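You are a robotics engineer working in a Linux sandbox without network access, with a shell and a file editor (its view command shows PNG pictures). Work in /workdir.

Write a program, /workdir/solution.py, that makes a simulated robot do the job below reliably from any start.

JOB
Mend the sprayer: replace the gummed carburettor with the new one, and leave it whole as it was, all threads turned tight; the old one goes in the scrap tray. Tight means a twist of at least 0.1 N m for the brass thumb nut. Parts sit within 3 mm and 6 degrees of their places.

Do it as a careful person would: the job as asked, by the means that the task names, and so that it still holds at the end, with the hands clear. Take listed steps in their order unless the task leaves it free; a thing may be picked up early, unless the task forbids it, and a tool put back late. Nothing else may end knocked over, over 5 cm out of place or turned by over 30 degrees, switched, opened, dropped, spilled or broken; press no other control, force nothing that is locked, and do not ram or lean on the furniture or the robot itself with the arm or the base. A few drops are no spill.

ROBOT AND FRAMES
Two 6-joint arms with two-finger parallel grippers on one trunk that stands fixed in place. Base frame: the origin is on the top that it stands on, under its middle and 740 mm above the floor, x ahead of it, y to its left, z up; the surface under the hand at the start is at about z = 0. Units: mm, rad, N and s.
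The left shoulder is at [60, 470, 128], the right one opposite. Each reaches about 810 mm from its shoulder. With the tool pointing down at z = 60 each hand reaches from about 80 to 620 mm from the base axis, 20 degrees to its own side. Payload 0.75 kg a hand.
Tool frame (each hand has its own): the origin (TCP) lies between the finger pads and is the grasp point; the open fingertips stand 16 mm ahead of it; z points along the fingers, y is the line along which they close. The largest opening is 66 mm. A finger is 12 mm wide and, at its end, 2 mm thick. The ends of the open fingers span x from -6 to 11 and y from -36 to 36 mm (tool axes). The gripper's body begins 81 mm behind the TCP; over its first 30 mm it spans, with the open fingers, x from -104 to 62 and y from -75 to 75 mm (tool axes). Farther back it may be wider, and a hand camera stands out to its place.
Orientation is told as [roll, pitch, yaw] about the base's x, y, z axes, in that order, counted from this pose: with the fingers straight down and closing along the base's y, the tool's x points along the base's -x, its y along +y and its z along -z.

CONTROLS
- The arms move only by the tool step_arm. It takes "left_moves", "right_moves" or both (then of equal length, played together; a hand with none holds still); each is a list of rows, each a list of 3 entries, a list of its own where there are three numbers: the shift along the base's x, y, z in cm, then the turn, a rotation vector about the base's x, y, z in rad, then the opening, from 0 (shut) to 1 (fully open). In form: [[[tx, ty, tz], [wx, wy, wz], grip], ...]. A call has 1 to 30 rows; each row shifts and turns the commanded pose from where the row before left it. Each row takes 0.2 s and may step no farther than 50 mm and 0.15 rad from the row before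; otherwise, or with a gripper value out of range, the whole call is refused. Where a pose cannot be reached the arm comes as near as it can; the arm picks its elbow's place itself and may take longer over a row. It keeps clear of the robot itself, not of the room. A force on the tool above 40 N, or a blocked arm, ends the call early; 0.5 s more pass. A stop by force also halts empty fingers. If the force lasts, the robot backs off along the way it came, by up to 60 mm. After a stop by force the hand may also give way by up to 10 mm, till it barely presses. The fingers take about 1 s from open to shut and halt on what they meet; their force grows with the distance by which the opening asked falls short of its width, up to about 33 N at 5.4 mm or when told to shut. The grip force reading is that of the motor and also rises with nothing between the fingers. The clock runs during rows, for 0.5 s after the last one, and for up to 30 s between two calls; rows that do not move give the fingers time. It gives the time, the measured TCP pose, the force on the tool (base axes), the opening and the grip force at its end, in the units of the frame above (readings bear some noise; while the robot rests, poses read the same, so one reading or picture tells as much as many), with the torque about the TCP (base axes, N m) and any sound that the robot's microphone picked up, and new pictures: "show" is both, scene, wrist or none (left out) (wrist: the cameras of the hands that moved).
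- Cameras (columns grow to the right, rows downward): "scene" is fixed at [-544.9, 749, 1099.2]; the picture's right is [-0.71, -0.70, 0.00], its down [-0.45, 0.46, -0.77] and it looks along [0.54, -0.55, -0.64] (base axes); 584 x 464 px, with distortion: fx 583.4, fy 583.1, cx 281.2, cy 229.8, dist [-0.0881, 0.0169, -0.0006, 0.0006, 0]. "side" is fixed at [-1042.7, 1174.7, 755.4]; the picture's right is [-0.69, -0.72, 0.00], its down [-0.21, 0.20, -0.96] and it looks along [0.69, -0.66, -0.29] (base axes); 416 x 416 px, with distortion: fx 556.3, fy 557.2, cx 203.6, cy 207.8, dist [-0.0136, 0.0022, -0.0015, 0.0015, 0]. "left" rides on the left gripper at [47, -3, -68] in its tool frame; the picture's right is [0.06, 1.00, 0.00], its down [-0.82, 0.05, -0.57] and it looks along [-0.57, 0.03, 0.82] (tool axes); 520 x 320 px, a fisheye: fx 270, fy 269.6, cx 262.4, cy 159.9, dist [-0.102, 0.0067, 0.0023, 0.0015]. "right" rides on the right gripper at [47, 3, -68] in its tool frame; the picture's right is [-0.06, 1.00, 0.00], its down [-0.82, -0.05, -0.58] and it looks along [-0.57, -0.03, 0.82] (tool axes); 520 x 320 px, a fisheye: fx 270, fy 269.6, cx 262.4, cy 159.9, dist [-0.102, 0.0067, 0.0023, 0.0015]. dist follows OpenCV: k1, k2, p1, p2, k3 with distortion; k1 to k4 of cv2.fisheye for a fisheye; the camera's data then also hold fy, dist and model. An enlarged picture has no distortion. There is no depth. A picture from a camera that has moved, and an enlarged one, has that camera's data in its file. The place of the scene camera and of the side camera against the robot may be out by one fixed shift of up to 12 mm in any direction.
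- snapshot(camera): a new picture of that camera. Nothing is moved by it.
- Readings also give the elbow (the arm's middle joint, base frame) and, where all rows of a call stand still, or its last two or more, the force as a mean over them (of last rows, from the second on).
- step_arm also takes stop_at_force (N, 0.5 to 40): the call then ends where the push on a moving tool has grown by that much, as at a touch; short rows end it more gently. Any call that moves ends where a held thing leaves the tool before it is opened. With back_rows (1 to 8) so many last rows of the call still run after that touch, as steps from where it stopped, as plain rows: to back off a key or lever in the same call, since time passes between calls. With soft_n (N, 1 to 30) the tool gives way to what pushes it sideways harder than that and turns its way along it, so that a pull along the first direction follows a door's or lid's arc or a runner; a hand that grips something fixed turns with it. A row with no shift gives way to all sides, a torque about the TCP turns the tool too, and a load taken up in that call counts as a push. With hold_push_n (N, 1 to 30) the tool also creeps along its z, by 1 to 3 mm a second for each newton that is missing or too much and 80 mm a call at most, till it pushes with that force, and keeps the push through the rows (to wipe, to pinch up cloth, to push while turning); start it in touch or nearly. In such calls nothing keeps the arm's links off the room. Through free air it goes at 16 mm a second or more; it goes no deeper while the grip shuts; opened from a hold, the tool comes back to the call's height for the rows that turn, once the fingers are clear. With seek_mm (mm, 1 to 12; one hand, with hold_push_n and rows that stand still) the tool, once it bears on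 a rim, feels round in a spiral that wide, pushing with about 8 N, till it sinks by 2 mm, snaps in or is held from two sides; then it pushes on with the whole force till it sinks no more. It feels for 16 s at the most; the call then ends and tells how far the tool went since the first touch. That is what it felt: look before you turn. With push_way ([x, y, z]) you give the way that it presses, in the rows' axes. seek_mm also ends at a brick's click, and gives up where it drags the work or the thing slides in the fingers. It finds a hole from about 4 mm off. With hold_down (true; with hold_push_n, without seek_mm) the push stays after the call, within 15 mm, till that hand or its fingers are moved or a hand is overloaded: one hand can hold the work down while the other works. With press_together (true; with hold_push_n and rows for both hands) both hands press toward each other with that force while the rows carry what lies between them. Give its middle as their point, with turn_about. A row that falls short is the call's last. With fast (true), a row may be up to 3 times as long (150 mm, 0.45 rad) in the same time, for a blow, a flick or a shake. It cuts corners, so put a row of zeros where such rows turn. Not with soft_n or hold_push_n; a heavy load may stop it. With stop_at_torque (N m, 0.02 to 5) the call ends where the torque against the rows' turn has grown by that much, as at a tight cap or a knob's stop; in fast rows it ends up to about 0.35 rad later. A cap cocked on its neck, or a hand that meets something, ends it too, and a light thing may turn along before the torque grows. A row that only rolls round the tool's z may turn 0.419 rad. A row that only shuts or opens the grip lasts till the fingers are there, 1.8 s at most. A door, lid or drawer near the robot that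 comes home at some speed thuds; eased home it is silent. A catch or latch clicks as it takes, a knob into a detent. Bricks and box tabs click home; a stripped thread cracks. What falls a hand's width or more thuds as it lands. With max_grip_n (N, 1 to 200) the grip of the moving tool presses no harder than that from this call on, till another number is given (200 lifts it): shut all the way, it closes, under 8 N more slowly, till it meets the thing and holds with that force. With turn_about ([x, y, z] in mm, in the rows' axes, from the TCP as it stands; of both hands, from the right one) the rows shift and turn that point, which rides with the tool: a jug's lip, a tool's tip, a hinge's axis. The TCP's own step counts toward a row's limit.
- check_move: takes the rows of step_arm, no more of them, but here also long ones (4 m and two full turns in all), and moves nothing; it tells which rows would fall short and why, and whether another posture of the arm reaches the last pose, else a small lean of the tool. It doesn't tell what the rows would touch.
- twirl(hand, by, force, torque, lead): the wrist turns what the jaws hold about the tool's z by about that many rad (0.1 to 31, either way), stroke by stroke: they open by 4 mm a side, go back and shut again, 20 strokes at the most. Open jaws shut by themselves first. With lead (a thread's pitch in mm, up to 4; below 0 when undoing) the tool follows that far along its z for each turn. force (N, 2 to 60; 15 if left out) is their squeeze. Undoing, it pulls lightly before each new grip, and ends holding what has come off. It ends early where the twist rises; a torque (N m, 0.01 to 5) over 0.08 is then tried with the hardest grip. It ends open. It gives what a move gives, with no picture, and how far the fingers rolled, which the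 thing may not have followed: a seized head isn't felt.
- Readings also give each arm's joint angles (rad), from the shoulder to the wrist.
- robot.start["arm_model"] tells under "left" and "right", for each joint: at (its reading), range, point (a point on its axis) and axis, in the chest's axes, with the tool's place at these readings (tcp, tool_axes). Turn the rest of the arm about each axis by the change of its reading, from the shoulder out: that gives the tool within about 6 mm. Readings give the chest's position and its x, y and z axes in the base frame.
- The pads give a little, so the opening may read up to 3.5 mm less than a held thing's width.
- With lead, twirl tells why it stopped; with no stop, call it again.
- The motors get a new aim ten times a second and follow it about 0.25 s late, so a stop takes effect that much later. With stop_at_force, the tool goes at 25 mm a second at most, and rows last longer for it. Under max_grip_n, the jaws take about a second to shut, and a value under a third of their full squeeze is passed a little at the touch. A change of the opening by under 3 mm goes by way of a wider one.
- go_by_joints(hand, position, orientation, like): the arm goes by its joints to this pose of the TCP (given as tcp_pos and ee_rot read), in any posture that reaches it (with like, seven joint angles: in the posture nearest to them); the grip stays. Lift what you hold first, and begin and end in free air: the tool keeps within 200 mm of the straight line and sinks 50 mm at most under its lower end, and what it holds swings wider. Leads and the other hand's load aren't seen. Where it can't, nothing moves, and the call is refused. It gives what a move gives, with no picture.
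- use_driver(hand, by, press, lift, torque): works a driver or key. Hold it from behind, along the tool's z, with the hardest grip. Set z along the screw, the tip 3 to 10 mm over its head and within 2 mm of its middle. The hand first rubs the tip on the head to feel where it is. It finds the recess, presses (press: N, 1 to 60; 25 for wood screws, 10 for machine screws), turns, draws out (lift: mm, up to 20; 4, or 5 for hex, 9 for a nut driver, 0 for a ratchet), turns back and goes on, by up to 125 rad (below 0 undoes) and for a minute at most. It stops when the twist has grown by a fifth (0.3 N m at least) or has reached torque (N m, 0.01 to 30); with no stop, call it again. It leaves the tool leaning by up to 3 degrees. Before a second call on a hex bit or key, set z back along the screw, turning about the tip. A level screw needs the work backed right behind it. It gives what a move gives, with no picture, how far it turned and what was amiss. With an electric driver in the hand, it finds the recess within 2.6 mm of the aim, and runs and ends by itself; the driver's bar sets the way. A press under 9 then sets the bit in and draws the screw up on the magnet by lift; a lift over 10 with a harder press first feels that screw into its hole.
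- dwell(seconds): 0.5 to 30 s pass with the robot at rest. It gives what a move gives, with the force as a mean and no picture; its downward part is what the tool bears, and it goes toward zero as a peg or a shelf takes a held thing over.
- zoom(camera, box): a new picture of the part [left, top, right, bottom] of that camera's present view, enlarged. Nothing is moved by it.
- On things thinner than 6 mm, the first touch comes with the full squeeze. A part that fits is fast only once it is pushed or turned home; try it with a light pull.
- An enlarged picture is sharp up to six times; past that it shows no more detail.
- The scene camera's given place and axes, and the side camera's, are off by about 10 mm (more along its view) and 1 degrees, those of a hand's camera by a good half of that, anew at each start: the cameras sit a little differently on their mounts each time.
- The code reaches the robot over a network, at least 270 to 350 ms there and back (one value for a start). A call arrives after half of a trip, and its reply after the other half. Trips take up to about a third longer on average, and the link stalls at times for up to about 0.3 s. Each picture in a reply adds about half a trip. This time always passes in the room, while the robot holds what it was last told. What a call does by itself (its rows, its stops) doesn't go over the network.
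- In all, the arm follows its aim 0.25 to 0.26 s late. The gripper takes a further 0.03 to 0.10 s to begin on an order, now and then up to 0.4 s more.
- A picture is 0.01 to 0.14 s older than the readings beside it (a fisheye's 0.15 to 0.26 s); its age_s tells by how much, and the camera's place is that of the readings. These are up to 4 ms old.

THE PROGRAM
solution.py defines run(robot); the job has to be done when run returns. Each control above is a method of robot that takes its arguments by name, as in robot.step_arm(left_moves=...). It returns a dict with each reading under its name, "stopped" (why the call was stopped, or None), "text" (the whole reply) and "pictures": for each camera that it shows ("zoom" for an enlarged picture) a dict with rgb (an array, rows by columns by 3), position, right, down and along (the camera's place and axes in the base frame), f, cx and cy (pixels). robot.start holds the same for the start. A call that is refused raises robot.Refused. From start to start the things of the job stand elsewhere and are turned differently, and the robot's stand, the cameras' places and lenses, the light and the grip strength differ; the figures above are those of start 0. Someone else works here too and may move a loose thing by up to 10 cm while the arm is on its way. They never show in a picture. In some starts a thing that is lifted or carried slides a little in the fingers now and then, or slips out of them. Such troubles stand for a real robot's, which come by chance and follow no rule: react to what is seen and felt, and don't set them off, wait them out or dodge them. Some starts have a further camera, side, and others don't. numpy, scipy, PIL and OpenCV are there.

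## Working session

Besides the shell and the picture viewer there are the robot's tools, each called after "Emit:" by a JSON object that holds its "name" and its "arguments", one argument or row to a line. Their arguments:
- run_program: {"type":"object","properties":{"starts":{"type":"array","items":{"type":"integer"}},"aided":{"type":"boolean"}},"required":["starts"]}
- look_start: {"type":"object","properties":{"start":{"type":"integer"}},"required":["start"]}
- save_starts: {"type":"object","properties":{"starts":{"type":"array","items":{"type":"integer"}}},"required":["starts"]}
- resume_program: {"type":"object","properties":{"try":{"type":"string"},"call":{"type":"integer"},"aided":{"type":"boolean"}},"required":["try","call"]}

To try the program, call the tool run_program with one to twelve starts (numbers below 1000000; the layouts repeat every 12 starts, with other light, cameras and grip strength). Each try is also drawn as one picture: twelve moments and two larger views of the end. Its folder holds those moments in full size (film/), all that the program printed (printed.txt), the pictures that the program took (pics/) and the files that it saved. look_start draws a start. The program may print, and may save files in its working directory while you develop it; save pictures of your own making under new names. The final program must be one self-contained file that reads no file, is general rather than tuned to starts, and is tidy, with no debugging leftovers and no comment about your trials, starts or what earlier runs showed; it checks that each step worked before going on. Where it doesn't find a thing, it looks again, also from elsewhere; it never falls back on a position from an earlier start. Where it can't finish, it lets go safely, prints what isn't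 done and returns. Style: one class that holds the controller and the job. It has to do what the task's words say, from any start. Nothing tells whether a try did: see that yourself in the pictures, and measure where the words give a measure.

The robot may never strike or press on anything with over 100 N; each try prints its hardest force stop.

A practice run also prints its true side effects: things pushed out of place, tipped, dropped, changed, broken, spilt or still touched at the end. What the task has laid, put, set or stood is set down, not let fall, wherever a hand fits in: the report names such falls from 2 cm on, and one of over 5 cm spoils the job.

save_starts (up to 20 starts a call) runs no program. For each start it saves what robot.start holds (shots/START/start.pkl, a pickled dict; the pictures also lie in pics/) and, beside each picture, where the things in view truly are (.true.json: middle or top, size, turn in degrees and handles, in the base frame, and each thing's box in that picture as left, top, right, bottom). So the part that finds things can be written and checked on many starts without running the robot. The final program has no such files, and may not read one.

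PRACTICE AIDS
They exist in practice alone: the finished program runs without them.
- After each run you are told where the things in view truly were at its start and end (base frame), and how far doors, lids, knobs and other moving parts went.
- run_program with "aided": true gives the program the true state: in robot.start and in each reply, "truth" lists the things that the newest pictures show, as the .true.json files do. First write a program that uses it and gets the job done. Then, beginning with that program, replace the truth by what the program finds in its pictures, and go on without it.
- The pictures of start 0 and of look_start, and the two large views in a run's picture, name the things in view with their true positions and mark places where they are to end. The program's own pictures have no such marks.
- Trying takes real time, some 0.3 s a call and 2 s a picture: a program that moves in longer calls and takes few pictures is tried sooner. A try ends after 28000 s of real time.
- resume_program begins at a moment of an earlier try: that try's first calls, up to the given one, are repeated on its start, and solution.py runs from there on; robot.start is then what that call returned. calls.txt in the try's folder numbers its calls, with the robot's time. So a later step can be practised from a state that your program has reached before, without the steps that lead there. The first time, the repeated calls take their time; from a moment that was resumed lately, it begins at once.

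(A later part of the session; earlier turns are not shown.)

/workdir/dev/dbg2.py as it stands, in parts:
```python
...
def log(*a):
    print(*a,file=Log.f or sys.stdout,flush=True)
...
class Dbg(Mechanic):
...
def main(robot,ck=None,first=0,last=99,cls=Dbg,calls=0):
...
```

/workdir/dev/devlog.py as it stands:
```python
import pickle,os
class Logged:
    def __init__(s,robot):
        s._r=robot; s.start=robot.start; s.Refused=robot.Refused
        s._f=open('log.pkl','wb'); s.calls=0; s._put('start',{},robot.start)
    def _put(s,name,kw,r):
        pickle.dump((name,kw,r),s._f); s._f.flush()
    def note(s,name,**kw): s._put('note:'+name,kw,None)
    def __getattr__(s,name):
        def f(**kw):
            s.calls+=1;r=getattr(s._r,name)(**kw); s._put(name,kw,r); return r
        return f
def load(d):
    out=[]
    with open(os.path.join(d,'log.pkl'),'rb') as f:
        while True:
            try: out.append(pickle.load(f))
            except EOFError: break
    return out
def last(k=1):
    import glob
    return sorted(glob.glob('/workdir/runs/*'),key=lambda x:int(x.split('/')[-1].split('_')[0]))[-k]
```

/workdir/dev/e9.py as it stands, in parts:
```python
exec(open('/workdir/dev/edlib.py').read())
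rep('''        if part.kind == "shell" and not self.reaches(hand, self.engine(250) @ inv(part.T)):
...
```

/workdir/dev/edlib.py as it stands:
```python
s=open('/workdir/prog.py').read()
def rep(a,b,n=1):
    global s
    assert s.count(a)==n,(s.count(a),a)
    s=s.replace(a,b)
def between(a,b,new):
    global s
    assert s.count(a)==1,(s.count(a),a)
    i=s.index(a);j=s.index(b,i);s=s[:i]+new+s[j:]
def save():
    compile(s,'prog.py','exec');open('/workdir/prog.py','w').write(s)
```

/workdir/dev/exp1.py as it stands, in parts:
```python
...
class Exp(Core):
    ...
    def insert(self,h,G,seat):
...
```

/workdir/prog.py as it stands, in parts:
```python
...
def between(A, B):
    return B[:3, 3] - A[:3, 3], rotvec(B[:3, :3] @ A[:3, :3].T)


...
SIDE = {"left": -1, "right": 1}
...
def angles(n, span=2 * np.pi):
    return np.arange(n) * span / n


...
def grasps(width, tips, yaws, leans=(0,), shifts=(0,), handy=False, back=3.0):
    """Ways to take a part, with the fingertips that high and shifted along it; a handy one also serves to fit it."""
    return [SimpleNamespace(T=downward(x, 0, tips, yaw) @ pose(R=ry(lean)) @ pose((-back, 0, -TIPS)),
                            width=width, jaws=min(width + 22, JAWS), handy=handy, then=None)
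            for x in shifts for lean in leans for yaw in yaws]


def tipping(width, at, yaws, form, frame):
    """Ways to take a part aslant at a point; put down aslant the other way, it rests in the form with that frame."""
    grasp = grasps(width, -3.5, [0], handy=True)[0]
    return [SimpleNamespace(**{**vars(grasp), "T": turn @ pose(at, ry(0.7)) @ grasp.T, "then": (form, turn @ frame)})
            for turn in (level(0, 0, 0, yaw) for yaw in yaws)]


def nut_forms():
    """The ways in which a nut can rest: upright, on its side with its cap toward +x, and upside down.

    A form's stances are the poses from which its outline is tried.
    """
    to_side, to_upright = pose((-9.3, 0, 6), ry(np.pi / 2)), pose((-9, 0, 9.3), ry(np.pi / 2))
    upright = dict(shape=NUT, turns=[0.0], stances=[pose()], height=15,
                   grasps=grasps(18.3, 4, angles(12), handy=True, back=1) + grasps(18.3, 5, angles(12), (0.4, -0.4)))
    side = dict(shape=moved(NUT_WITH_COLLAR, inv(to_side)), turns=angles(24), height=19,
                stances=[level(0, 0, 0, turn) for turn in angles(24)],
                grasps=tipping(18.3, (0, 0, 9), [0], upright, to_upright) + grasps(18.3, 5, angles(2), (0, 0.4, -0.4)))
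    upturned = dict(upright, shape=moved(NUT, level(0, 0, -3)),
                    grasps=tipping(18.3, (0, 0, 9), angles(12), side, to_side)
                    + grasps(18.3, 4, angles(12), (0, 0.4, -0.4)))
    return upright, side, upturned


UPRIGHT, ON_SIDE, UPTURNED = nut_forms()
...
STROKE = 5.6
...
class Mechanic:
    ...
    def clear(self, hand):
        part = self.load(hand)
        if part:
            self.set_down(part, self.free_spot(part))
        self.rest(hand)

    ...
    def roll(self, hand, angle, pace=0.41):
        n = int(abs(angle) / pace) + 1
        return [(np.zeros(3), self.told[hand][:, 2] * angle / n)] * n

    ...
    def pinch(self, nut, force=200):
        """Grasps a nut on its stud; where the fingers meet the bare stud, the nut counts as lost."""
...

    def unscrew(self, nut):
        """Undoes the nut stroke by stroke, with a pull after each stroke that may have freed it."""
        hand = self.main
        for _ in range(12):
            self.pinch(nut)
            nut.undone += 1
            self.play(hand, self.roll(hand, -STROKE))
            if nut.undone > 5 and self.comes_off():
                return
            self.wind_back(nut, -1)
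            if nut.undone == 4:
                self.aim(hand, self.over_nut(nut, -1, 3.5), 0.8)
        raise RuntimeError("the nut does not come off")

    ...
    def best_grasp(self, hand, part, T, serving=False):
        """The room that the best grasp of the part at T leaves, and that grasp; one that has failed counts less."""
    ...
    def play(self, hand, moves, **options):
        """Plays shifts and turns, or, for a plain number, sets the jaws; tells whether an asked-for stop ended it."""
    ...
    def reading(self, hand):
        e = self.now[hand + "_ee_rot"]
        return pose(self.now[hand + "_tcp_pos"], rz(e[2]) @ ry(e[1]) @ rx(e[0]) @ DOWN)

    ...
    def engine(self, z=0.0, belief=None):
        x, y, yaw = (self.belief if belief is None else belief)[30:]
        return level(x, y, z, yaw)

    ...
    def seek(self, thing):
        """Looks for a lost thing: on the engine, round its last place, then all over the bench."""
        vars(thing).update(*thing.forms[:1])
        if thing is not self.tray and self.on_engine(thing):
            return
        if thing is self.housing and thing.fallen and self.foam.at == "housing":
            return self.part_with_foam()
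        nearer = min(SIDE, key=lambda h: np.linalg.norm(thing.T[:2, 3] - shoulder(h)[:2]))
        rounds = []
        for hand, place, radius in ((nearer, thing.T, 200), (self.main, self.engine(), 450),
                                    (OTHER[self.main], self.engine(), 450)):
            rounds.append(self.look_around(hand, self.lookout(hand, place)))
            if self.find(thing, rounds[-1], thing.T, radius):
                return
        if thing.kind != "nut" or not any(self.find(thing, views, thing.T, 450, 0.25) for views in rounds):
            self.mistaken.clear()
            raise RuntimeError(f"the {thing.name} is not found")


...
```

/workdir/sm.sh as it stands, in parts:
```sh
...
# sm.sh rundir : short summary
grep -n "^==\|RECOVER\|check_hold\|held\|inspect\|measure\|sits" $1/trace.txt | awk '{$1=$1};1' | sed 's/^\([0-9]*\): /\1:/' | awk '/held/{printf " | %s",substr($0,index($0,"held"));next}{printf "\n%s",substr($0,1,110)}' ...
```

```bash
cd /workdir; for s in 436 438; do echo == $s; awk '/RECOVER/{f=1} f' runs/056_start$s/trace.txt | head -36 | cut -c1-140; done; for s in 437 439 440 442; do echo == $s;  awk '/RECOVER/{f=1} /== take off the second/{exit} f' runs/056_start$s/trace.txt | awk '/fit/{printf "[%s %s] ",$3,$4} / t=/{if($4!=p)printf "%s ",$4;p=$4}' | cut -c1-700; echo; done; ls runs/056_start436/fits | sed -n 10,22p | tr '\n' ' '; ls runs/056_start438/fits | sed -n 10,22p | tr '\n' ' '
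```

```text
== 436
RECOVER [('gummed carburettor', 'engine'), ('new carburettor', 'loose'), ('filter housing', 'engine'), ('filter foam', 'housing'), ('filter 
 55 t=119 l recover n=1 [298.  406.7 328.4] [ 0.2 -0.3 -2.2] F [ 0.3 -0.1 -0.3] Mz -0.02 o 66.1 g 0.1 
 56 t=121 r recover n=1 [142.8 -21.5 243.7] [  -0.1    0.1 -119.2] F [ -1.5 -11.8  -6.4] Mz 0.02 o 44.1 g 0.0 
 57 t=122 r recover.rise n=2 [142.  -22.4 280.9] [  -0.1    0.2 -119.7] F [ -3.  -16.2  -8.5] Mz 0.01 o 44.1 g 0.1 
 58 t=127 r follow n=21 [138.8 -37.1 263.6] [-0.5  2.8 79.5] F [ 4.2 19.5  7.4] Mz 0.07 o 66.2 g 0.1 
    fit 11 inspect 0.79 doubt 1.1 [0.5 0.2 0.4] [-0.1  0.2 -0.1]
    fit 12 sits 0.32 doubt 0.0 [-0.1 -0.  -0.1] [ 0. -0.  0.]
    search 1 brass 0.65 [141.8 -39.4 204.    0. ] 0.0s next 0.52
    fit 13 measure 0.86 doubt 0.0 [-0.1  0.   0. ] [-0. -0. -0.]
 62 t=133 r follow n=16 [ 301.4 -414.2  335.9] [-0.  -1.2 -0.2] F [-5.5 -0.5 -8.1] Mz -0.02 o 66.2 g 0.1 
 63 t=137 l follow n=18 [144.8 -29.7 316.3] [  0.  -22.3 -77.6] F [-2.8 14.3 -8.3] Mz 0.05 o 40.0 g 0.1 
    search 1 brass 0.72 [142.9 -35.7 204.    0. ] 0.0s next 0.33
    fit 14 measure 0.70 doubt 0.1 [ 0.1  0.1 -0.1] [ 0. -0. -2.]
 65 t=140 l follow n=3 [139.3 -39.8 326.1] [  0.1 -23.4 -59.4] F [ -0.7  17.6 -10.3] Mz -0.14 o 40.0 g 0.1 
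    search 1 brass 0.61 [139.9 -36.2 204.    0. ] 0.0s next 0.28
    fit 15 measure 0.84 doubt 0.1 [-0.1 -0.1  0.6] [ 0.1 -0.1 -0.6]
 67 t=142 l follow n=3 [140.2 -40.2 315.4] [ -0.3 -21.5 -77.6] F [  2.1 -13.9   6. ] Mz 0.06 o 40.0 g 0.1 
    search 1 brass 0.72 [142.  -35.9 204.    0. ] 0.0s next 0.31
 69 t=148 l follow n=18 [299.  413.1 338.8] [ 0.1 -1.6 -0.3] F [-6.   1.2 -8.4] Mz 0.05 o 40.0 g 0.1 
 70 t=152 r follow n=16 [140.3 -39.7 266.5] [-0.1  0.3 79. ] F [ -3.4 -13.2  -8.3] Mz -0.02 o 66.2 g 0.0 
    fit 16 inspect 0.70 doubt 0.9 [0.  0.3 0.4] [-0.1  0.2 -0.1]
    fit 17 sits 0.20 doubt 0.0 [-0.   0.   0.8] [-0. -0.  0.]
    search 1 brass 0.66 [141.9 -39.7 204.    0. ] 0.0s next 0.51
    fit 18 measure 0.71 doubt 0.0 [-0.2  0.3 -0. ] [ 0.  -0.   0.2]
RECOVER [('gummed carburettor', 'engine'), ('new carburettor', 'loose'), ('filter housing', 'engine'), ('filter foam', 'housing'), ('filter 
 74 t=157 l recover n=1 [299.6 413.1 339.7] [ 0.  -1.8 -0.1] F [ 0.  -0.6  0.5] Mz 0.0 o 53.9 g 0.0 
 75 t=158 r recover n=1 [140.2 -39.4 266.7] [-0.2  0.5 79.1] F [ -1.8 -10.4  -5.3] Mz -0.05 o 66.2 g 0.1 
 76 t=159 r recover.rise n=1 [139.9 -41.2 278.6] [-0.1  0.6 79.2] F [ -1.7 -15.5  -8.8] Mz -0.06 o 66.2 g 0.1 
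 77 t=160 r follow n=1 [142.3 -38.4 265. ] [-0.2  0.8 79.2] F [ 2.8 14.6  7.3] Mz 0.03 o 66.2 g 0.1 
    fit 19 inspect 0.71 doubt 0.3 [0.  0.1 0.2] [-0.   0.2 -0. ]
    fit 20 sits 0.16 doubt 0.0 [-0.  -0.   1.1] [ 0. -0.  0.]
    search 1 brass 0.65 [141.9 -39.8 204.    0. ] 0.0s next 0.50
 81 t=164 r confirms n=3 [143.6 -39.1 264.8] [  0.7   0.3 136. ] F [ 2.1 10.4  4.3] Mz -0.03 o 66.2 g 0.0 
    search 1 brass 0.60 [144.4 -39.8 204.    0. ] 0.0s next 0.23
 83 t=166 r confirms n=3 [144.1 -39.4 265. ] [ 0.   0.8 79.3] F [ 1.8 10.4  4. ] Mz 0.0 o 66.2 g 0.1 
 84 t=171 r follow n=19 [103.3 -63.2 319.5] [ -0.3  -2.7 -65.3] F [0.7 2.2 3.8] Mz -0.05 o 66.2 g 0.0 
== 438
RECOVER [('gummed carburettor', 'engine'), ('new carburettor', 'loose'), ('filter housing', 'engine'), ('filter foam', 'housing'), ('filter 
 54 t=125 l recover n=1 [144.1  19.  240. ] [ 0.1 -0.4 82. ] F [-0.8  3.1 -1.4] Mz -0.03 o 44.3 g 0.1 
 55 t=126 l recover.rise n=2 [143.3  19.  280.4] [ 0.  -0.2 81.9] F [-3.  15.2 -7.7] Mz -0.03 o 44.3 g 0.0 
 56 t=127 r recover n=1 [ 296.5 -408.2  326.9] [-0.1  0.3  4.5] F [-0.2 -0.6  0.2] Mz -0.01 o 65.8 g 0.1 
 57 t=132 l follow n=21 [144.2  32.5 262.5] [ -0.3   2.7 -78.2] F [  3.1 -10.1   1.8] Mz 0.03 o 65.7 g 0.2 
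    fit 11 inspect 0.85 doubt 0.3 [ 0.1 -0.2  0.2] [ 0.   0.1 -0.1]
    fit 12 sits 0.82 doubt 0.7 [-0.3  0.2  5.1] [-0.  -0.1  0. ]
 60 t=139 l follow n=21 [143.9  22.  270.1] [ -0.2  -2.9 120. ] F [-0.5  0.5  1.6] Mz -0.01 o 39.8 g 0.1 
    fit 13 inspect 0.76 doubt 0.4 [-0.1 -0.1  0.4] [ 0.  0. -0.]
 62 t=141 l close_in.go n=2 [144.4  15.4 239.2] [ -0.4  -1.1 119.7] F [  4.3 -18.3   6.9] Mz -0.06 o 39.8 g 0.0 
 63 t=143 l aim n=5 [143.9  17.4 240.2] [ -0.1   0.3 120.3] F [  4.3 -18.4   6.4] Mz -0.01 o 39.8 g 0.0 
 64 t=144 l close_in n=4 [144.2  17.  229.2] [ -0.1   0.1 120.2] F [  3.6 -17.9   5.6] Mz 0.0 o 39.8 g 0.1 
 65 t=146 l close_in n=2 [143.9  17.9 224.7] [ -0.1   0.3 120.2] F [  4.3 -17.5   4.9] Mz 0.03 o 39.8 g 0.1 
 66 t=147 l grasp n=1 [143.7  18.  225. ] [ -0.    0.4 120.2] F [  3.8 -16.9   5.1] Mz 0.01 o 18.3 g 30.0 
 67 t=150 l unscrew n=14 [136.5   9.9 225.5] [   1.8   -1.5 -139. ] F [-1.7  4.  -0.1] Mz 0.0 o 17.8 g 30.1 row 7 (left hand): the force on 
RECOVER [('gummed carburettor', 'engine'), ('new carburettor', 'loose'), ('filter housing', 'engine'), ('filter foam', 'housing'), ('filter 
 68 t=151 l recover n=1 [136.4  10.1 225.6] [   1.8   -1.4 -139. ] F [-0.5  3.1 -2.5] Mz 0.01 o 35.9 g 0.1  stops so far: 1, the hardest at 
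 69 t=153 l recover.rise n=3 [135.9  11.3 281. ] [   2.    -1.5 -139.1] F [-2.9 13.9 -9.6] Mz 0.02 o 35.9 g 0.0  stops so far: 1, the hardes
 70 t=154 r recover n=1 [ 296.5 -408.2  326.9] [-0.1  0.3  4.5] F [-0.3 -0.5  0.1] Mz -0.03 o 65.8 g 0.1  stops so far: 1, the hardest at 40
 71 t=158 l follow n=14 [142.9  15.6 261.6] [  0.7  -1.5 120.6] F [ 1.3 -8.3  5.2] Mz -0.01 o 41.0 g 0.0  stops so far: 1, the hardest at 40
    fit 14 inspect 0.71 doubt 1.3 [-0.3  0.5 -0.3] [ 0.  -0.2  0. ]
 73 t=159 l close_in.go n=1 [145.5  16.3 239.8] [ -0.5  -1.3 120.3] F [  4.1 -17.9   6.2] Mz 0.02 o 41.0 g 0.1  stops so far: 1, the hardest
 74 t=161 l aim n=5 [144.9  16.6 240.7] [ -0.2   0.1 119.9] F [  4.4 -18.1   6.3] Mz 0.05 o 41.0 g 0.0  stops so far: 1, the hardest at 40 N
 75 t=163 l aim n=5 [143.4  18.  239.8] [ -0.    0.2 119.9] F [  4.3 -18.6   6.7] Mz 0.0 o 41.0 g 0.2  stops so far: 1, the hardest at 40 N
 76 t=165 l aim n=5 [143.3  17.2 242.1] [  0.1   0.5 119.9] F [  2.5 -16.1   6. ] Mz -0.01 o 41.0 g 0.1  stops so far: 1, the hardest at 40 
 77 t=167 l close_in n=5 [143.   16.4 227.1] [  0.1   0.1 119.9] F [  3.9 -17.8   5.5] Mz 0.01 o 41.0 g 0.0  stops so far: 1, the hardest at
 78 t=168 l close_in n=1 [143.   16.8 225.7] [  0.2   0.2 119.8] F [  2.6 -15.    5. ] Mz -0.02 o 41.0 g 0.0  stops so far: 1, the hardest a
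 79 t=170 l grasp n=1 [144.2  17.2 225.7] [  0.3   0.2 120.1] F [  3.4 -10.6   1.9] Mz -0.02 o 18.3 g 30.4  stops so far: 1, the hardest at 
 80 t=173 l unscrew n=14 [140.7  20.4 232.2] [-0.4  0.  80.2] F [-1.6 11.2 -4.9] Mz 0.01 o 18.3 g 29.9  stops so far: 1, the hardest at 40 N
 81 t=175 l comes_off n=3 [140.6  19.9 242. ] [-0.4  0.2 80.6] F [-2.8 13.5 -7.4] Mz -0.01 o 18.3 g 29.6  stops so far: 1, the hardest at 40
 82 t=176 l comes_off n=1 [140.6  20.3 246.6] [-0.5  0.3 80.6] F [-3.3 13.5 -7.8] Mz 0.0 o 18.3 g 30.6  stops so far: 1, the hardest at 40 N
 83 t=177 l lift n=1 [140.9  19.2 245.6] [-0.5  0.5 80.6] F [-0.2 -2.8  4.5] Mz -0.02 o 18.3 g 29.9  stops so far: 1, the hardest at 40 N
 84 t=178 l lift.rise n=1 [140.9  20.4 260.8] [-0.4  0.3 80.6] F [-3.  13.4 -7.9] Mz -0.01 o 18.3 g 30.0  stops so far: 1, the hardest at 40
    fit 15 check_hold 1.00 doubt 0.5 [-0.9  0.1  1.1] [ 0.1 -0.7  0. ]
      held [ 0.9  0.1 16.9] [-0.1 -0.7 -0. ]
 86 t=183 l follow n=17 [ 72.5 219.4 123.4] [-0.3  1.3 60.5] F [ 0.5 -0.5  3.6] Mz 0.01 o 18.3 g 29.9  stops so far: 1, the hardest at 40 N
== 437
recover recover.rise follow [inspect 0.87] [sits 0.88] [inspect 0.80] close_in.go aim close_in grasp unscrew comes_off lift lift.rise [check_hold 0.48] follow [check_hold 0.77] set_down.go aim lower release set_down.rise follow [measure 1.00] [measure 1.00] pick_up.go [measure 0.91] close_in.go aim close_in grasp lift.rise [check_hold 0.88] follow [check_hold 0.92] set_down.go aim lower release set_down.rise 

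== 439
recover recover.rise follow [inspect 0.83] [sits 0.41] [measure 0.87] [measure 0.79] pick_up.go [measure 0.91] close_in.go aim close_in grasp lift lift.rise [check_hold 0.96] follow [check_hold 0.92] set_down.go aim lower release set_down.rise follow [measure 0.93] pick_up.go [measure 0.87] close_in.go aim close_in grasp lift.rise [check_hold 1.00] follow [check_hold 1.00] set_down.go aim lower release set_down.rise follow [measure 0.95] pick_up.go [measure 0.98] close_in.go aim close_in grasp lift.rise [check_hold 1.00] follow [check_hold 1.00] set_down.go aim lower release set_down.rise 

== 440
recover recover.rise recover follow [inspect 0.74] [sits 0.18] confirms follow look_around follow look_around follow [measure 0.79] pick_up.go [measure 0.80] close_in.go aim close_in grasp lift.rise [check_hold 0.77] follow [check_hold 0.77] set_down.go aim lower release set_down.rise 

== 442
recover recover.rise recover follow [inspect 0.85] [sits 0.95] [inspect 0.89] close_in.go aim close_in grasp unscrew comes_off lift lift.rise [check_hold 0.92] follow [check_hold 0.96] set_down.go aim lower release set_down.rise 

009_inspect.jpg 010_inspect.jpg 011_inspect.jpg 012_sits.jpg 013_measure.jpg 014_measure.jpg 015_measure.jpg 016_inspect.jpg 017_sits.jpg 018_measure.jpg 019_inspect.jpg 020_sits.jpg 009_inspect.jpg 010_inspect.jpg 011_inspect.jpg 012_sits.jpg 013_inspect.jpg 014_inspect.jpg 015_check_hold.jpg 016_check_hold.jpg 017_inspect.jpg 018_check_hold.jpg 019_check_hold.jpg 020_inspect.jpg 021_inspect.jpg 
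```

```bash
cd /workdir; sed -n '/^def grasps/,/^def nut_forms/p' prog.py; ls -la runs/056_start436/ck1.pkl; python - <<'EOF'
exec(open('/workdir/dev/edlib.py').read())
between('''    def unscrew(self, nut):''','''            if nut.undone > 5 and''','''    def unscrew(self, nut):
        """Undoes the nut stroke by stroke; once it may be free, each further stroke waits for a pull."""
        hand = self.main
        for again in range(12):
            self.pinch(nut)
            if again or nut.undone <= 5:
                nut.undone += 1
                self.play(hand, self.roll(hand, -STROKE))
''')
rep('''                grasps=tipping(18.3, (0, 0, 9), [0], upright, to_upright) + grasps(18.3, 5, angles(2), (0, 0.4, -0.4)))
''','''                grasps=tipping(18.3, (0, 0, 9), [0], upright, to_upright) + grasps(18.3, 5, angles(2), (0, 0.4, -0.4))
                + grasps(14.5, 5, angles(2) + np.pi / 2, (0, 0.4, -0.4)))
''')
save()
EOF
cat > solution.py <<'EOF'
import sys
sys.path.insert(0,'/workdir/dev')
import dbg2
from dbg2 import *
class D(Dbg):
    def work(s):
        n=s.nuts[0];n.at,n.T,n.fallen,n.undone='lost',s.engine()@n.seat,True,6
        n.forms=[UPRIGHT,ON_SIDE];s.troubled=True
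        for h in SIDE:s.told[h]=s.reading(h)[:3,:3]
        Dbg.work(s)
def run(robot):dbg2.main(robot,'/workdir/runs/056_start436/ck1.pkl',1,2,D)
EOF
```

```text
def grasps(width, tips, yaws, leans=(0,), shifts=(0,), handy=False, back=3.0):
    """Ways to take a part, with the fingertips that high and shifted along it; a handy one also serves to fit it."""
    return [SimpleNamespace(T=downward(x, 0, tips, yaw) @ pose(R=ry(lean)) @ pose((-back, 0, -TIPS)),
                            width=width, jaws=min(width + 22, JAWS), handy=handy, then=None)
            for x in shifts for lean in leans for yaw in yaws]


def tipping(width, at, yaws, form, frame):
    """Ways to take a part aslant at a point; put down aslant the other way, it rests in the form with that frame."""
    grasp = grasps(width, -3.5, [0], handy=True)[0]
    return [SimpleNamespace(**{**vars(grasp), "T": turn @ pose(at, ry(0.7)) @ grasp.T, "then": (form, turn @ frame)})
            for turn in (level(0, 0, 0, yaw) for yaw in yaws)]


def nut_forms():
-rw-r--r-- 1 agent agent 107247857 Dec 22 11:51 runs/056_start436/ck1.pkl
```

Emit:
{"name": "resume_program", "arguments": {
  "try": "056_start436",
  "call": 57
}}

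```text
start 436: the program ran to its end; ended at 269 s after 77 calls; force stops 0; side effects: none; picture: runs/057_start436/film.png
truly, at the start (base frame, mm): new carburettor middle [208.0, -155.0, 16.0], turned -162.0 degrees; cream filter housing middle [145.0, -40.0, 178.0], turned -90.0 degrees; black filter cover middle [145.0, -40.0, 194.0], turned -90.0 degrees; brass thumb nut middle [145.0, -18.0, 211.0], turned -90.0 degrees; brass thumb nut middle [145.0, -62.0, 211.0], turned -90.0 degrees; gummed carburettor middle [140.0, -40.0, 157.0], turned -90.0 degrees; scrap tray top [39.0, -201.0, 4.0], turned -112.0 degrees; scrap tray middle [39.0, -201.0, 12.0], turned -112.0 degrees
truly, at the end (base frame, mm): new carburettor middle [208.0, -155.0, 16.0], turned -162.0 degrees; cream filter housing middle [145.0, -40.0, 178.0], turned -90.0 degrees; black filter cover middle [145.0, -40.0, 194.0], turned -90.0 degrees; brass thumb nut middle [306.0, -235.0, 8.0], turned -114.0 degrees; brass thumb nut middle [145.0, -62.0, 211.0], turned -90.0 degrees; gummed carburettor middle [140.0, -40.0, 157.0], turned -90.0 degrees; scrap tray top [39.0, -201.0, 4.0], turned -112.0 degrees; carburettor leaflet middle [402.0, 81.0, 133.0], turned -85.0 degrees
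The sprayer is mended.
```

```bash
cd /workdir; grep -v " aim \|search" runs/057_start436/trace.txt | cut -c1-128 | head -48
```

```text
== take off the first nut calls 0 t=122 real 0
RECOVER [('gummed carburettor', 'engine'), ('new carburettor', 'loose'), ('filter housing', 'engine'), ('filter foam', 'housing'
  1 t=123 l recover n=1 [298.2 406.2 328.5] [ 0.2 -0.2 -2.2] F [ 0.4 -0.2 -1. ] Mz 0.01 o 66.1 g 0.1 
  2 t=124 r recover n=1 [141.  -22.5 281.6] [  -0.3    0.2 -119.6] F [ -2.5 -11.   -5.4] Mz -0.05 o 58.0 g 0.2 
  3 t=129 r follow n=21 [141.7 -36.7 264.2] [-0.2  2.9 79.4] F [ 3.3 18.   7.1] Mz -0.02 o 66.1 g 0.0 
    fit 0 inspect 0.74 doubt 0.9 [0.4 0.2 0.4] [-0.1  0.1 -0.1]
    fit 1 sits 0.25 doubt 0.0 [-0.1 -0.   0.4] [ 0. -0.  0.]
    fit 2 measure 0.92 doubt 0.0 [-0.1  0.   0. ] [ 0.  -0.  -0.1]
  7 t=135 r follow n=16 [ 298.1 -412.6  333.3] [-0.1 -0.8 -0.1] F [-4.8 -0.7 -7.3] Mz -0.03 o 66.1 g 0.1 
  8 t=140 l follow n=18 [142.9 -32.2 315.4] [  0.  -22.4 -76.6] F [ -2.3  14.8 -10.1] Mz 0.03 o 40.0 g 0.1 
    fit 3 measure 0.69 doubt 0.1 [-0.  -0.   0.3] [ 0.1 -0.1 -0.9]
 10 t=142 l pick_up.go n=4 [141.7 -38.5 249.7] [  0.1 -22.1 -75.1] F [  2.8 -16.6   4.5] Mz -0.04 o 40.0 g 0.0 
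    fit 4 measure 0.69 doubt 0.6 [ 1.3 -0.3  1.2] [ 0.2 -0.1 -1.5]
 12 t=144 l close_in.go n=1 [140.8 -35.1 252.1] [  0.2 -22.8 -76.1] F [  2.5 -17.    5.5] Mz 0.02 o 40.0 g 0.1 
 15 t=150 l close_in n=5 [141.3 -36.1 228.4] [ -0.4 -22.9 -76.1] F [  2.7 -16.5   4.1] Mz -0.06 o 40.0 g 0.0 
 16 t=151 l close_in n=2 [141.3 -35.5 224.8] [ -0.5 -23.1 -76.1] F [  2.  -17.    5.3] Mz 0.0 o 40.0 g 0.1 
 17 t=152 l grasp n=1 [142.3 -35.2 224.9] [ -0.1 -23.2 -76.1] F [ 0.9 -6.9 -0.3] Mz 0.02 o 19.0 g 33.1 
 18 t=154 l lift n=5 [141.9 -32.9 245.8] [ -0.1 -22.9 -76.1] F [-0.4  5.3 -6.6] Mz 0.02 o 19.0 g 33.2 
 19 t=155 l lift.rise n=1 [141.8 -32.  274.8] [ -0.3 -23.8 -75.8] F [-2.2 12.6 -7.1] Mz 0.02 o 19.0 g 33.5 
    fit 5 check_hold 0.90 doubt 0.7 [0.4 0.1 0.6] [0.1 1.7 0. ]
      held [ 4.5  0.1 20.1] [-0.2 24.9 -0.1]
 21 t=162 l follow n=21 [ 90.2 120.5 127.4] [  0.  -26.2  29.4] F [ 0.2 -1.   3.5] Mz -0.02 o 19.0 g 32.6 
    fit 6 check_hold 0.90 doubt 0.1 [-0.8  0.1  0.2] [0.1 0.6 0. ]
      held [ 5.1  0.1 19.6] [-0.3 25.5 -0.1]
 23 t=164 l set_down.go n=4 [ 92.6 121.9  61.8] [ -0.2 -25.4  30.2] F [ 0.2 -1.1  4.5] Mz 0.11 o 19.0 g 33.4 
 25 t=168 l lower n=8 [ 92.7 121.   27.6] [ -0.2 -25.5  30.3] F [ 0.6 -2.4  3.6] Mz 0.12 o 19.0 g 32.5 
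 26 t=171 l lower n=17 [ 92.7 119.9  19.7] [ -0.4 -25.6  30.1] F [ 1.4  4.8 -0.7] Mz -0.11 o 19.0 g 32.7 row 11 (left hand): the
 27 t=173 l release n=1 [ 92.6 119.9  19.7] [ -0.5 -25.6  30.4] F [ 0.4 -1.3  1.1] Mz 0.14 o 40.0 g 0.0 
 28 t=174 l set_down.rise n=5 [ 93.4 121.4 113.5] [  0.2 -26.4  30. ] F [-0.5 -1.6 -5.4] Mz -0.05 o 40.0 g 0.0 
 29 t=177 l follow n=8 [104.7 123.  125.7] [-0.8 40.5 30.7] F [ 0.1 -0.5  2.8] Mz 0.07 o 40.0 g 0.1 
    fit 7 measure 0.79 doubt 0.0 [-0.1  0.  -0. ] [-0.  -0.1  0. ]
 31 t=180 l pick_up.go n=5 [106.  129.3  51.9] [ 0.3 40.8 31.1] F [ 1.  -0.1  4. ] Mz -0.21 o 40.0 g 0.0 
    fit 8 measure 0.90 doubt 0.0 [-0.9  0.   0.2] [ 0.1 -0.  -0.3]
 33 t=182 l close_in.go n=1 [107.  126.9  44. ] [-0.  40.2 31.5] F [ 1.1 -0.6  4.3] Mz -0.24 o 40.0 g 0.1 
 38 t=191 l close_in n=5 [107.1 124.5  22. ] [-0.3 40.2 30.8] F [ 0.5 -0.8  4.7] Mz -0.22 o 40.0 g 0.1 
 39 t=192 l close_in n=2 [107.1 124.6  16.8] [-0.1 40.2 30.9] F [ 0.7 -1.5  4.3] Mz -0.18 o 40.0 g 0.2 
 40 t=193 l grasp n=1 [108.1 123.7  16.1] [-0.2 40.  30.9] F [ 0.7 -0.9  4.8] Mz -0.19 o 18.7 g 32.6 
 41 t=195 l lift.rise n=3 [105.5 128.8  30.7] [ 1.6 39.8 32.4] F [-0.1 -0.9 -8.9] Mz 0.2 o 18.7 g 33.0 
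 42 t=196 l lift.rise n=3 [105.9 126.6  98.7] [ 1.9 40.1 32.6] F [ 0.9 -0.3 -7.7] Mz 0.18 o 18.7 g 33.2 
    fit 9 check_hold 1.00 doubt 0.3 [-0.2 -0.   0.6] [-0.1  1.4  0. ]
      held [10.2 -0.  17.2] [-0.1 51.3 -0.3]
 44 t=202 l follow n=18 [107.8  95.  122. ] [  2.  -50.2 -32.9] F [-2.2 -9.7 -2.3] Mz 0.27 o 18.7 g 33.0 
    fit 10 check_hold 0.70 doubt 0.1 [ 0.2 -0.  -0.1] [-0.1 -0.8  0. ]
      held [10.2 -0.  17.4] [-0.  50.5 -0.3]
 46 t=204 l set_down.go n=4 [106.8  96.7  68.7] [ -0.6 -51.2 -29.9] F [-0.4 -0.9  3.3] Mz 0.23 o 18.7 g 33.3 
 48 t=208 l lower n=8 [102.8  95.7  25.6] [  0.  -50.5 -30.1] F [-0.2 -0.7  3.5] Mz 0.23 o 18.7 g 32.6 
 49 t=211 l lower n=16 [102.9  95.3  18.9] [ -0.4 -50.9 -30.2] F [ 1.8  0.5 -0.5] Mz -0.15 o 18.7 g 33.2 row 10 (left hand): the
 50 t=213 l release n=1 [102.8  95.6  18.8] [ -0.3 -50.8 -30.2] F [ 0.6 -0.2 -1.1] Mz -0.08 o 39.8 g 0.1 
```

```bash
cd /workdir; python - <<'EOF'
exec(open('/workdir/dev/edlib.py').read())
rep("grasps(14.5, 5, angles(2) + np.pi / 2","grasps(16.5, 5, angles(2) + np.pi / 2")
rep('''            self.mistaken.clear()
''','''            thing.T, self.mistaken = (self.mistaken or [thing.T])[0], []
''')
rep('''        """Looks for a lost thing: on the engine, round its last place, then all over the bench."""
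''','''        """Looks for a lost thing: on the engine, round its last place, then all over the bench.

        Where that fails, the next search begins afresh at the first place that was ruled out.
        """
''')
save()
EOF
cat > solution.py <<'EOF'
import sys
sys.path.insert(0,'/workdir/dev')
import dbg2
from dbg2 import *
class D(Dbg):
    downs=0
    def work(s):
        n=s.nuts[0];n.at,n.T,n.fallen,n.undone='lost',s.engine()@n.seat,True,6
        n.forms=[UPRIGHT,ON_SIDE];s.troubled=True
        for h in SIDE:s.told[h]=s.reading(h)[:3,:3]
        Dbg.work(s)
    def set_down(s,p,spot):
        Dbg.set_down(s,p,spot);s.downs+=1
    def pick_up(s,p,room,g,h):
        if s.downs in(1,2) and p.shape is ON_SIDE['shape']:
            keep=p.grasps;p.grasps=[x for x in keep if x.width==16.5 and (s.downs==1 or -x.T[2,2]<.95)]
            room,g=s.best_grasp(h,p,p.T);p.grasps=keep;log('FORCED end-face',room)
        return Dbg.pick_up(s,p,room,g,h)
def run(robot):dbg2.main(robot,'/workdir/runs/056_start436/ck1.pkl',1,2,D)
EOF
```

```text
(no output)
```

Emit:
{"name": "resume_program", "arguments": {
  "try": "056_start436",
  "call": 57
}}

```text
start 436: the program ran to its end; ended at 620 s after 300 calls; force stops 0; side effects: none; picture: runs/058_start436/film.png
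truly, at the start (base frame, mm): new carburettor middle [208.0, -155.0, 16.0], turned -162.0 degrees; cream filter housing middle [145.0, -40.0, 178.0], turned -90.0 degrees; black filter cover middle [145.0, -40.0, 194.0], turned -90.0 degrees; brass thumb nut middle [145.0, -18.0, 211.0], turned -90.0 degrees; brass thumb nut middle [145.0, -62.0, 211.0], turned -90.0 degrees; gummed carburettor middle [140.0, -40.0, 157.0], turned -90.0 degrees; scrap tray top [39.0, -201.0, 4.0], turned -112.0 degrees; scrap tray middle [39.0, -201.0, 12.0], turned -112.0 degrees
truly, at the end (base frame, mm): new carburettor middle [208.0, -155.0, 16.0], turned -162.0 degrees; cream filter housing middle [145.0, -40.0, 178.0], turned -90.0 degrees; black filter cover middle [145.0, -40.0, 194.0], turned -90.0 degrees; brass thumb nut middle [307.0, -219.0, 8.0], turned -123.0 degrees; brass thumb nut middle [145.0, -62.0, 211.0], turned -90.0 degrees; gummed carburettor middle [140.0, -40.0, 157.0], turned -90.0 degrees; scrap tray top [39.0, -201.0, 4.0], turned -112.0 degrees; carburettor leaflet middle [402.0, 81.0, 133.0], turned -85.0 degrees
Trying to take off the first nut: the thumb nut is not found
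The sprayer is mended.
```

```bash
cd /workdir; grep "FORCED\|grasp \|release\|fit \|held\|RECOVER" runs/058_start436/trace.txt | cut -c1-128 | head -70
```

```text
RECOVER [('gummed carburettor', 'engine'), ('new carburettor', 'loose'), ('filter housing', 'engine'), ('filter foam', 'housing'
    fit 0 inspect 0.73 doubt 1.1 [0.4 0.3 0.5] [-0.1  0.1 -0.2]
    fit 1 sits 0.25 doubt 0.0 [-0.  -0.   0.6] [ 0. -0.  0.]
    fit 2 measure 0.86 doubt 0.0 [-0.1  0.1  0. ] [-0.   0.  -1.2]
    fit 3 inspect 0.73 doubt 1.4 [ 0.7  0.2 -0.1] [-0.1  0.1 -0.1]
    fit 4 sits 0.16 doubt 0.0 [-0.  -0.  -0.4] [ 0. -0.  0.]
RECOVER [('gummed carburettor', 'engine'), ('new carburettor', 'loose'), ('filter housing', 'engine'), ('filter foam', 'housing'
    fit 5 inspect 0.74 doubt 0.5 [0.1 0.2 0.3] [-0.1 -0.  -0. ]
    fit 6 sits 0.23 doubt 0.0 [-0.  -0.1 -0.1] [ 0. -0.  0.]
    fit 7 measure 0.83 doubt 0.0 [-0.   0.1 -0. ] [-0.  -0.  -0.1]
    fit 8 measure 0.72 doubt 0.0 [-0.1  0.   0.3] [ 0.  -0.   0.2]
    fit 9 measure 0.68 doubt 0.6 [ 2.4 -0.5  0.9] [ 0.2 -0.  -1.9]
195 t=423 l grasp n=1 [143.3 -37.5 225.1] [ -0.  -22.8 -76.8] F [ 1.6 -5.8  5.4] Mz -0.02 o 19.2 g 32.9 
    fit 10 check_hold 0.83 doubt 1.0 [-0.9  0.   1.3] [0.  2.4 0. ]
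      held [ 7.   0.  18.6] [ 0.  25.2  0.2]
    fit 11 check_hold 0.93 doubt 0.1 [-0.2  0.1 -0. ] [ 0.1  0.4 -0.1]
      held [ 7.1  0.1 18.5] [-0.1 25.7  0.3]
205 t=443 l release n=1 [ 94.9 123.8  20.5] [  0.3 -25.9  30.1] F [1.  2.8 0.4] Mz -0.05 o 40.0 g 0.1 
FORCED end-face 18.0
    fit 12 measure 0.90 doubt 0.0 [ 0.  0. -0.] [0.  0.1 0. ]
    fit 13 measure 0.85 doubt 0.1 [-0.   0.4  0.2] [ 0.  -0.   1.6]
219 t=470 l grasp n=1 [ 95.3 125.8  19.2] [  0.1   0.1 120.7] F [-0.6 -3.7  4.3] Mz -0.05 o 14.2 g 32.7 
    fit 14 check_hold 0.63 doubt 0.2 [0.  0.3 1. ] [-0. -0.  0.]
      held [ 2.7  0.  18.2] [-0.1 -0.1 89.4]
    fit 15 check_hold 0.56 doubt 0.1 [-0.  -0.3  0.7] [-0.1  0.  -0. ]
      held [ 3.1  0.  17.5] [ 0.  -0.1 89.4]
230 t=487 l release n=1 [110.3  98.1  19.6] [ -0.4  -0.5 149.7] F [ 0.2 -3.6  0.9] Mz -0.03 o 38.2 g 0.0 
FORCED end-face 18.0
    fit 16 measure 0.84 doubt 0.0 [0.  0.  0.1] [-0.  -0.   0.1]
    fit 17 measure 0.92 doubt 0.1 [0.1 0.7 0.4] [-0.1 -0.  -0.2]
243 t=507 l grasp n=1 [104.3 100.9  18.5] [  0.6  23.3 150.8] F [ 0.8 -2.3  6.3] Mz 0.17 o 14.4 g 32.9 
    fit 18 check_hold 0.52 doubt 0.0 [ 0.  -0.3  0.3] [-0.1 -0.  -0. ]
      held [ 0.5 -0.  19.9] [-23.1  -0.5  90.1]
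    fit 19 check_hold 0.48 doubt 0.0 [-0.   0.   0.3] [-0.1  0.  -0. ]
      held [ 0.6  0.  19.7] [-23.1  -0.5  90.1]
254 t=524 l release n=1 [135.   99.6  17.8] [ -0.1  22.8 149.8] F [-0.2 -2.  -1.7] Mz -0.07 o 38.1 g 0.1 
    fit 20 measure 0.82 doubt 0.1 [-0.1  0.  -0.4] [-0.  -0.   1.2]
    fit 21 measure 0.76 doubt 0.0 [ 0.4  0.1 -0.3] [-0.  -0.1  0.4]
265 t=547 l grasp n=1 [149.4 101.8  16.1] [ 0.1 40.3 61.2] F [-0.6 -0.4  5.1] Mz -0.03 o 18.9 g 32.7 
    fit 22 check_hold 0.96 doubt 0.3 [0.3 0.  0.5] [ 0.1 -1.4 -0. ]
      held [ 9.5  0.  17.4] [-0.1 48.3  0.1]
    fit 23 check_hold 0.83 doubt 0.2 [ 0.2 -0.  -0.1] [-0.1 -1.2  0. ]
      held [ 9.4 -0.  17.6] [-0.  47.1  0.1]
275 t=567 l release n=1 [106.6  96.7  19.2] [  0.8 -47.  -30.8] F [-2.5 -1.9  0.8] Mz 0.06 o 39.1 g 0.1 
    fit 24 measure 0.96 doubt 0.6 [-0.   0.1 -0.8] [-0.1 -0.   4.9]
    fit 25 measure 0.86 doubt 0.6 [ 0.6 -0.  -1.1] [-0.1  0.  -3.5]
286 t=590 r grasp n=1 [104.6  96.5  19.2] [ 0.2  0.2 91.3] F [-1.8  3.4  6.7] Mz -0.01 o 18.1 g 33.3 
    fit 26 check_hold 0.96 doubt 0.2 [-0.   1.  -0.1] [-0.5 -0.  -0. ]
      held [ 2.1 -0.  19.3] [ 0.3 -0.1 91.3]
    fit 27 check_hold 1.00 doubt 0.0 [ 0.   0.1 -0.2] [-0.4 -0.  -0. ]
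      held [ 2.  -0.  19.6] [ 0.7 -0.2 91.3]
297 t=614 r release n=1 [ 307.8 -224.    17.7] [  0.5   0.  -88.6] F [2.2 1.1 0. ] Mz -0.05 o 39.9 g 0.0 
```

```bash
cd /workdir; cp prog.py dev/prog_v14.py; cp prog.py solution.py; awk 'length>120{print FILENAME": "FNR": "length}' solution.py; python - <<'EOF'
import ast,re,collections
src=open('/workdir/solution.py').read();t=ast.parse(src)
words=collections.Counter(re.findall(r'[A-Za-z_]\w*',src))
names=[n.name for n in ast.walk(t) if isinstance(n,(ast.FunctionDef,ast.ClassDef))]+[n.id for n in ast.walk(t) if isinstance(n,ast.Name) and isinstance(n.ctx,ast.Store)]
print('used once:',sorted({n for n in names if words[n]<2}))
for f in ast.walk(t):
    if isinstance(f,ast.FunctionDef):
        st={n.id for n in ast.walk(f) if isinstance(n,ast.Name) and isinstance(n.ctx,ast.Store)};ld={n.id for n in ast.walk(f) if isinstance(n,ast.Name) and isinstance(n.ctx,ast.Load)}
        if st-ld-{'_'}:print('unused local',f.name,st-ld-{'_'})
print('classes',[n.name for n in ast.walk(t) if isinstance(n,ast.ClassDef)],'lines',src.count('\n'))
EOF
grep -n "print(\|open(\|truth" solution.py
```

```text
used once: ['__init__', 'run']
classes ['Mechanic'] lines 1789
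758:        print("Not done: " + "; ".join(job[0] for job in jobs) if jobs else "The sprayer is mended.")
770:                print(f"Trying to {what}: {trouble}")
```

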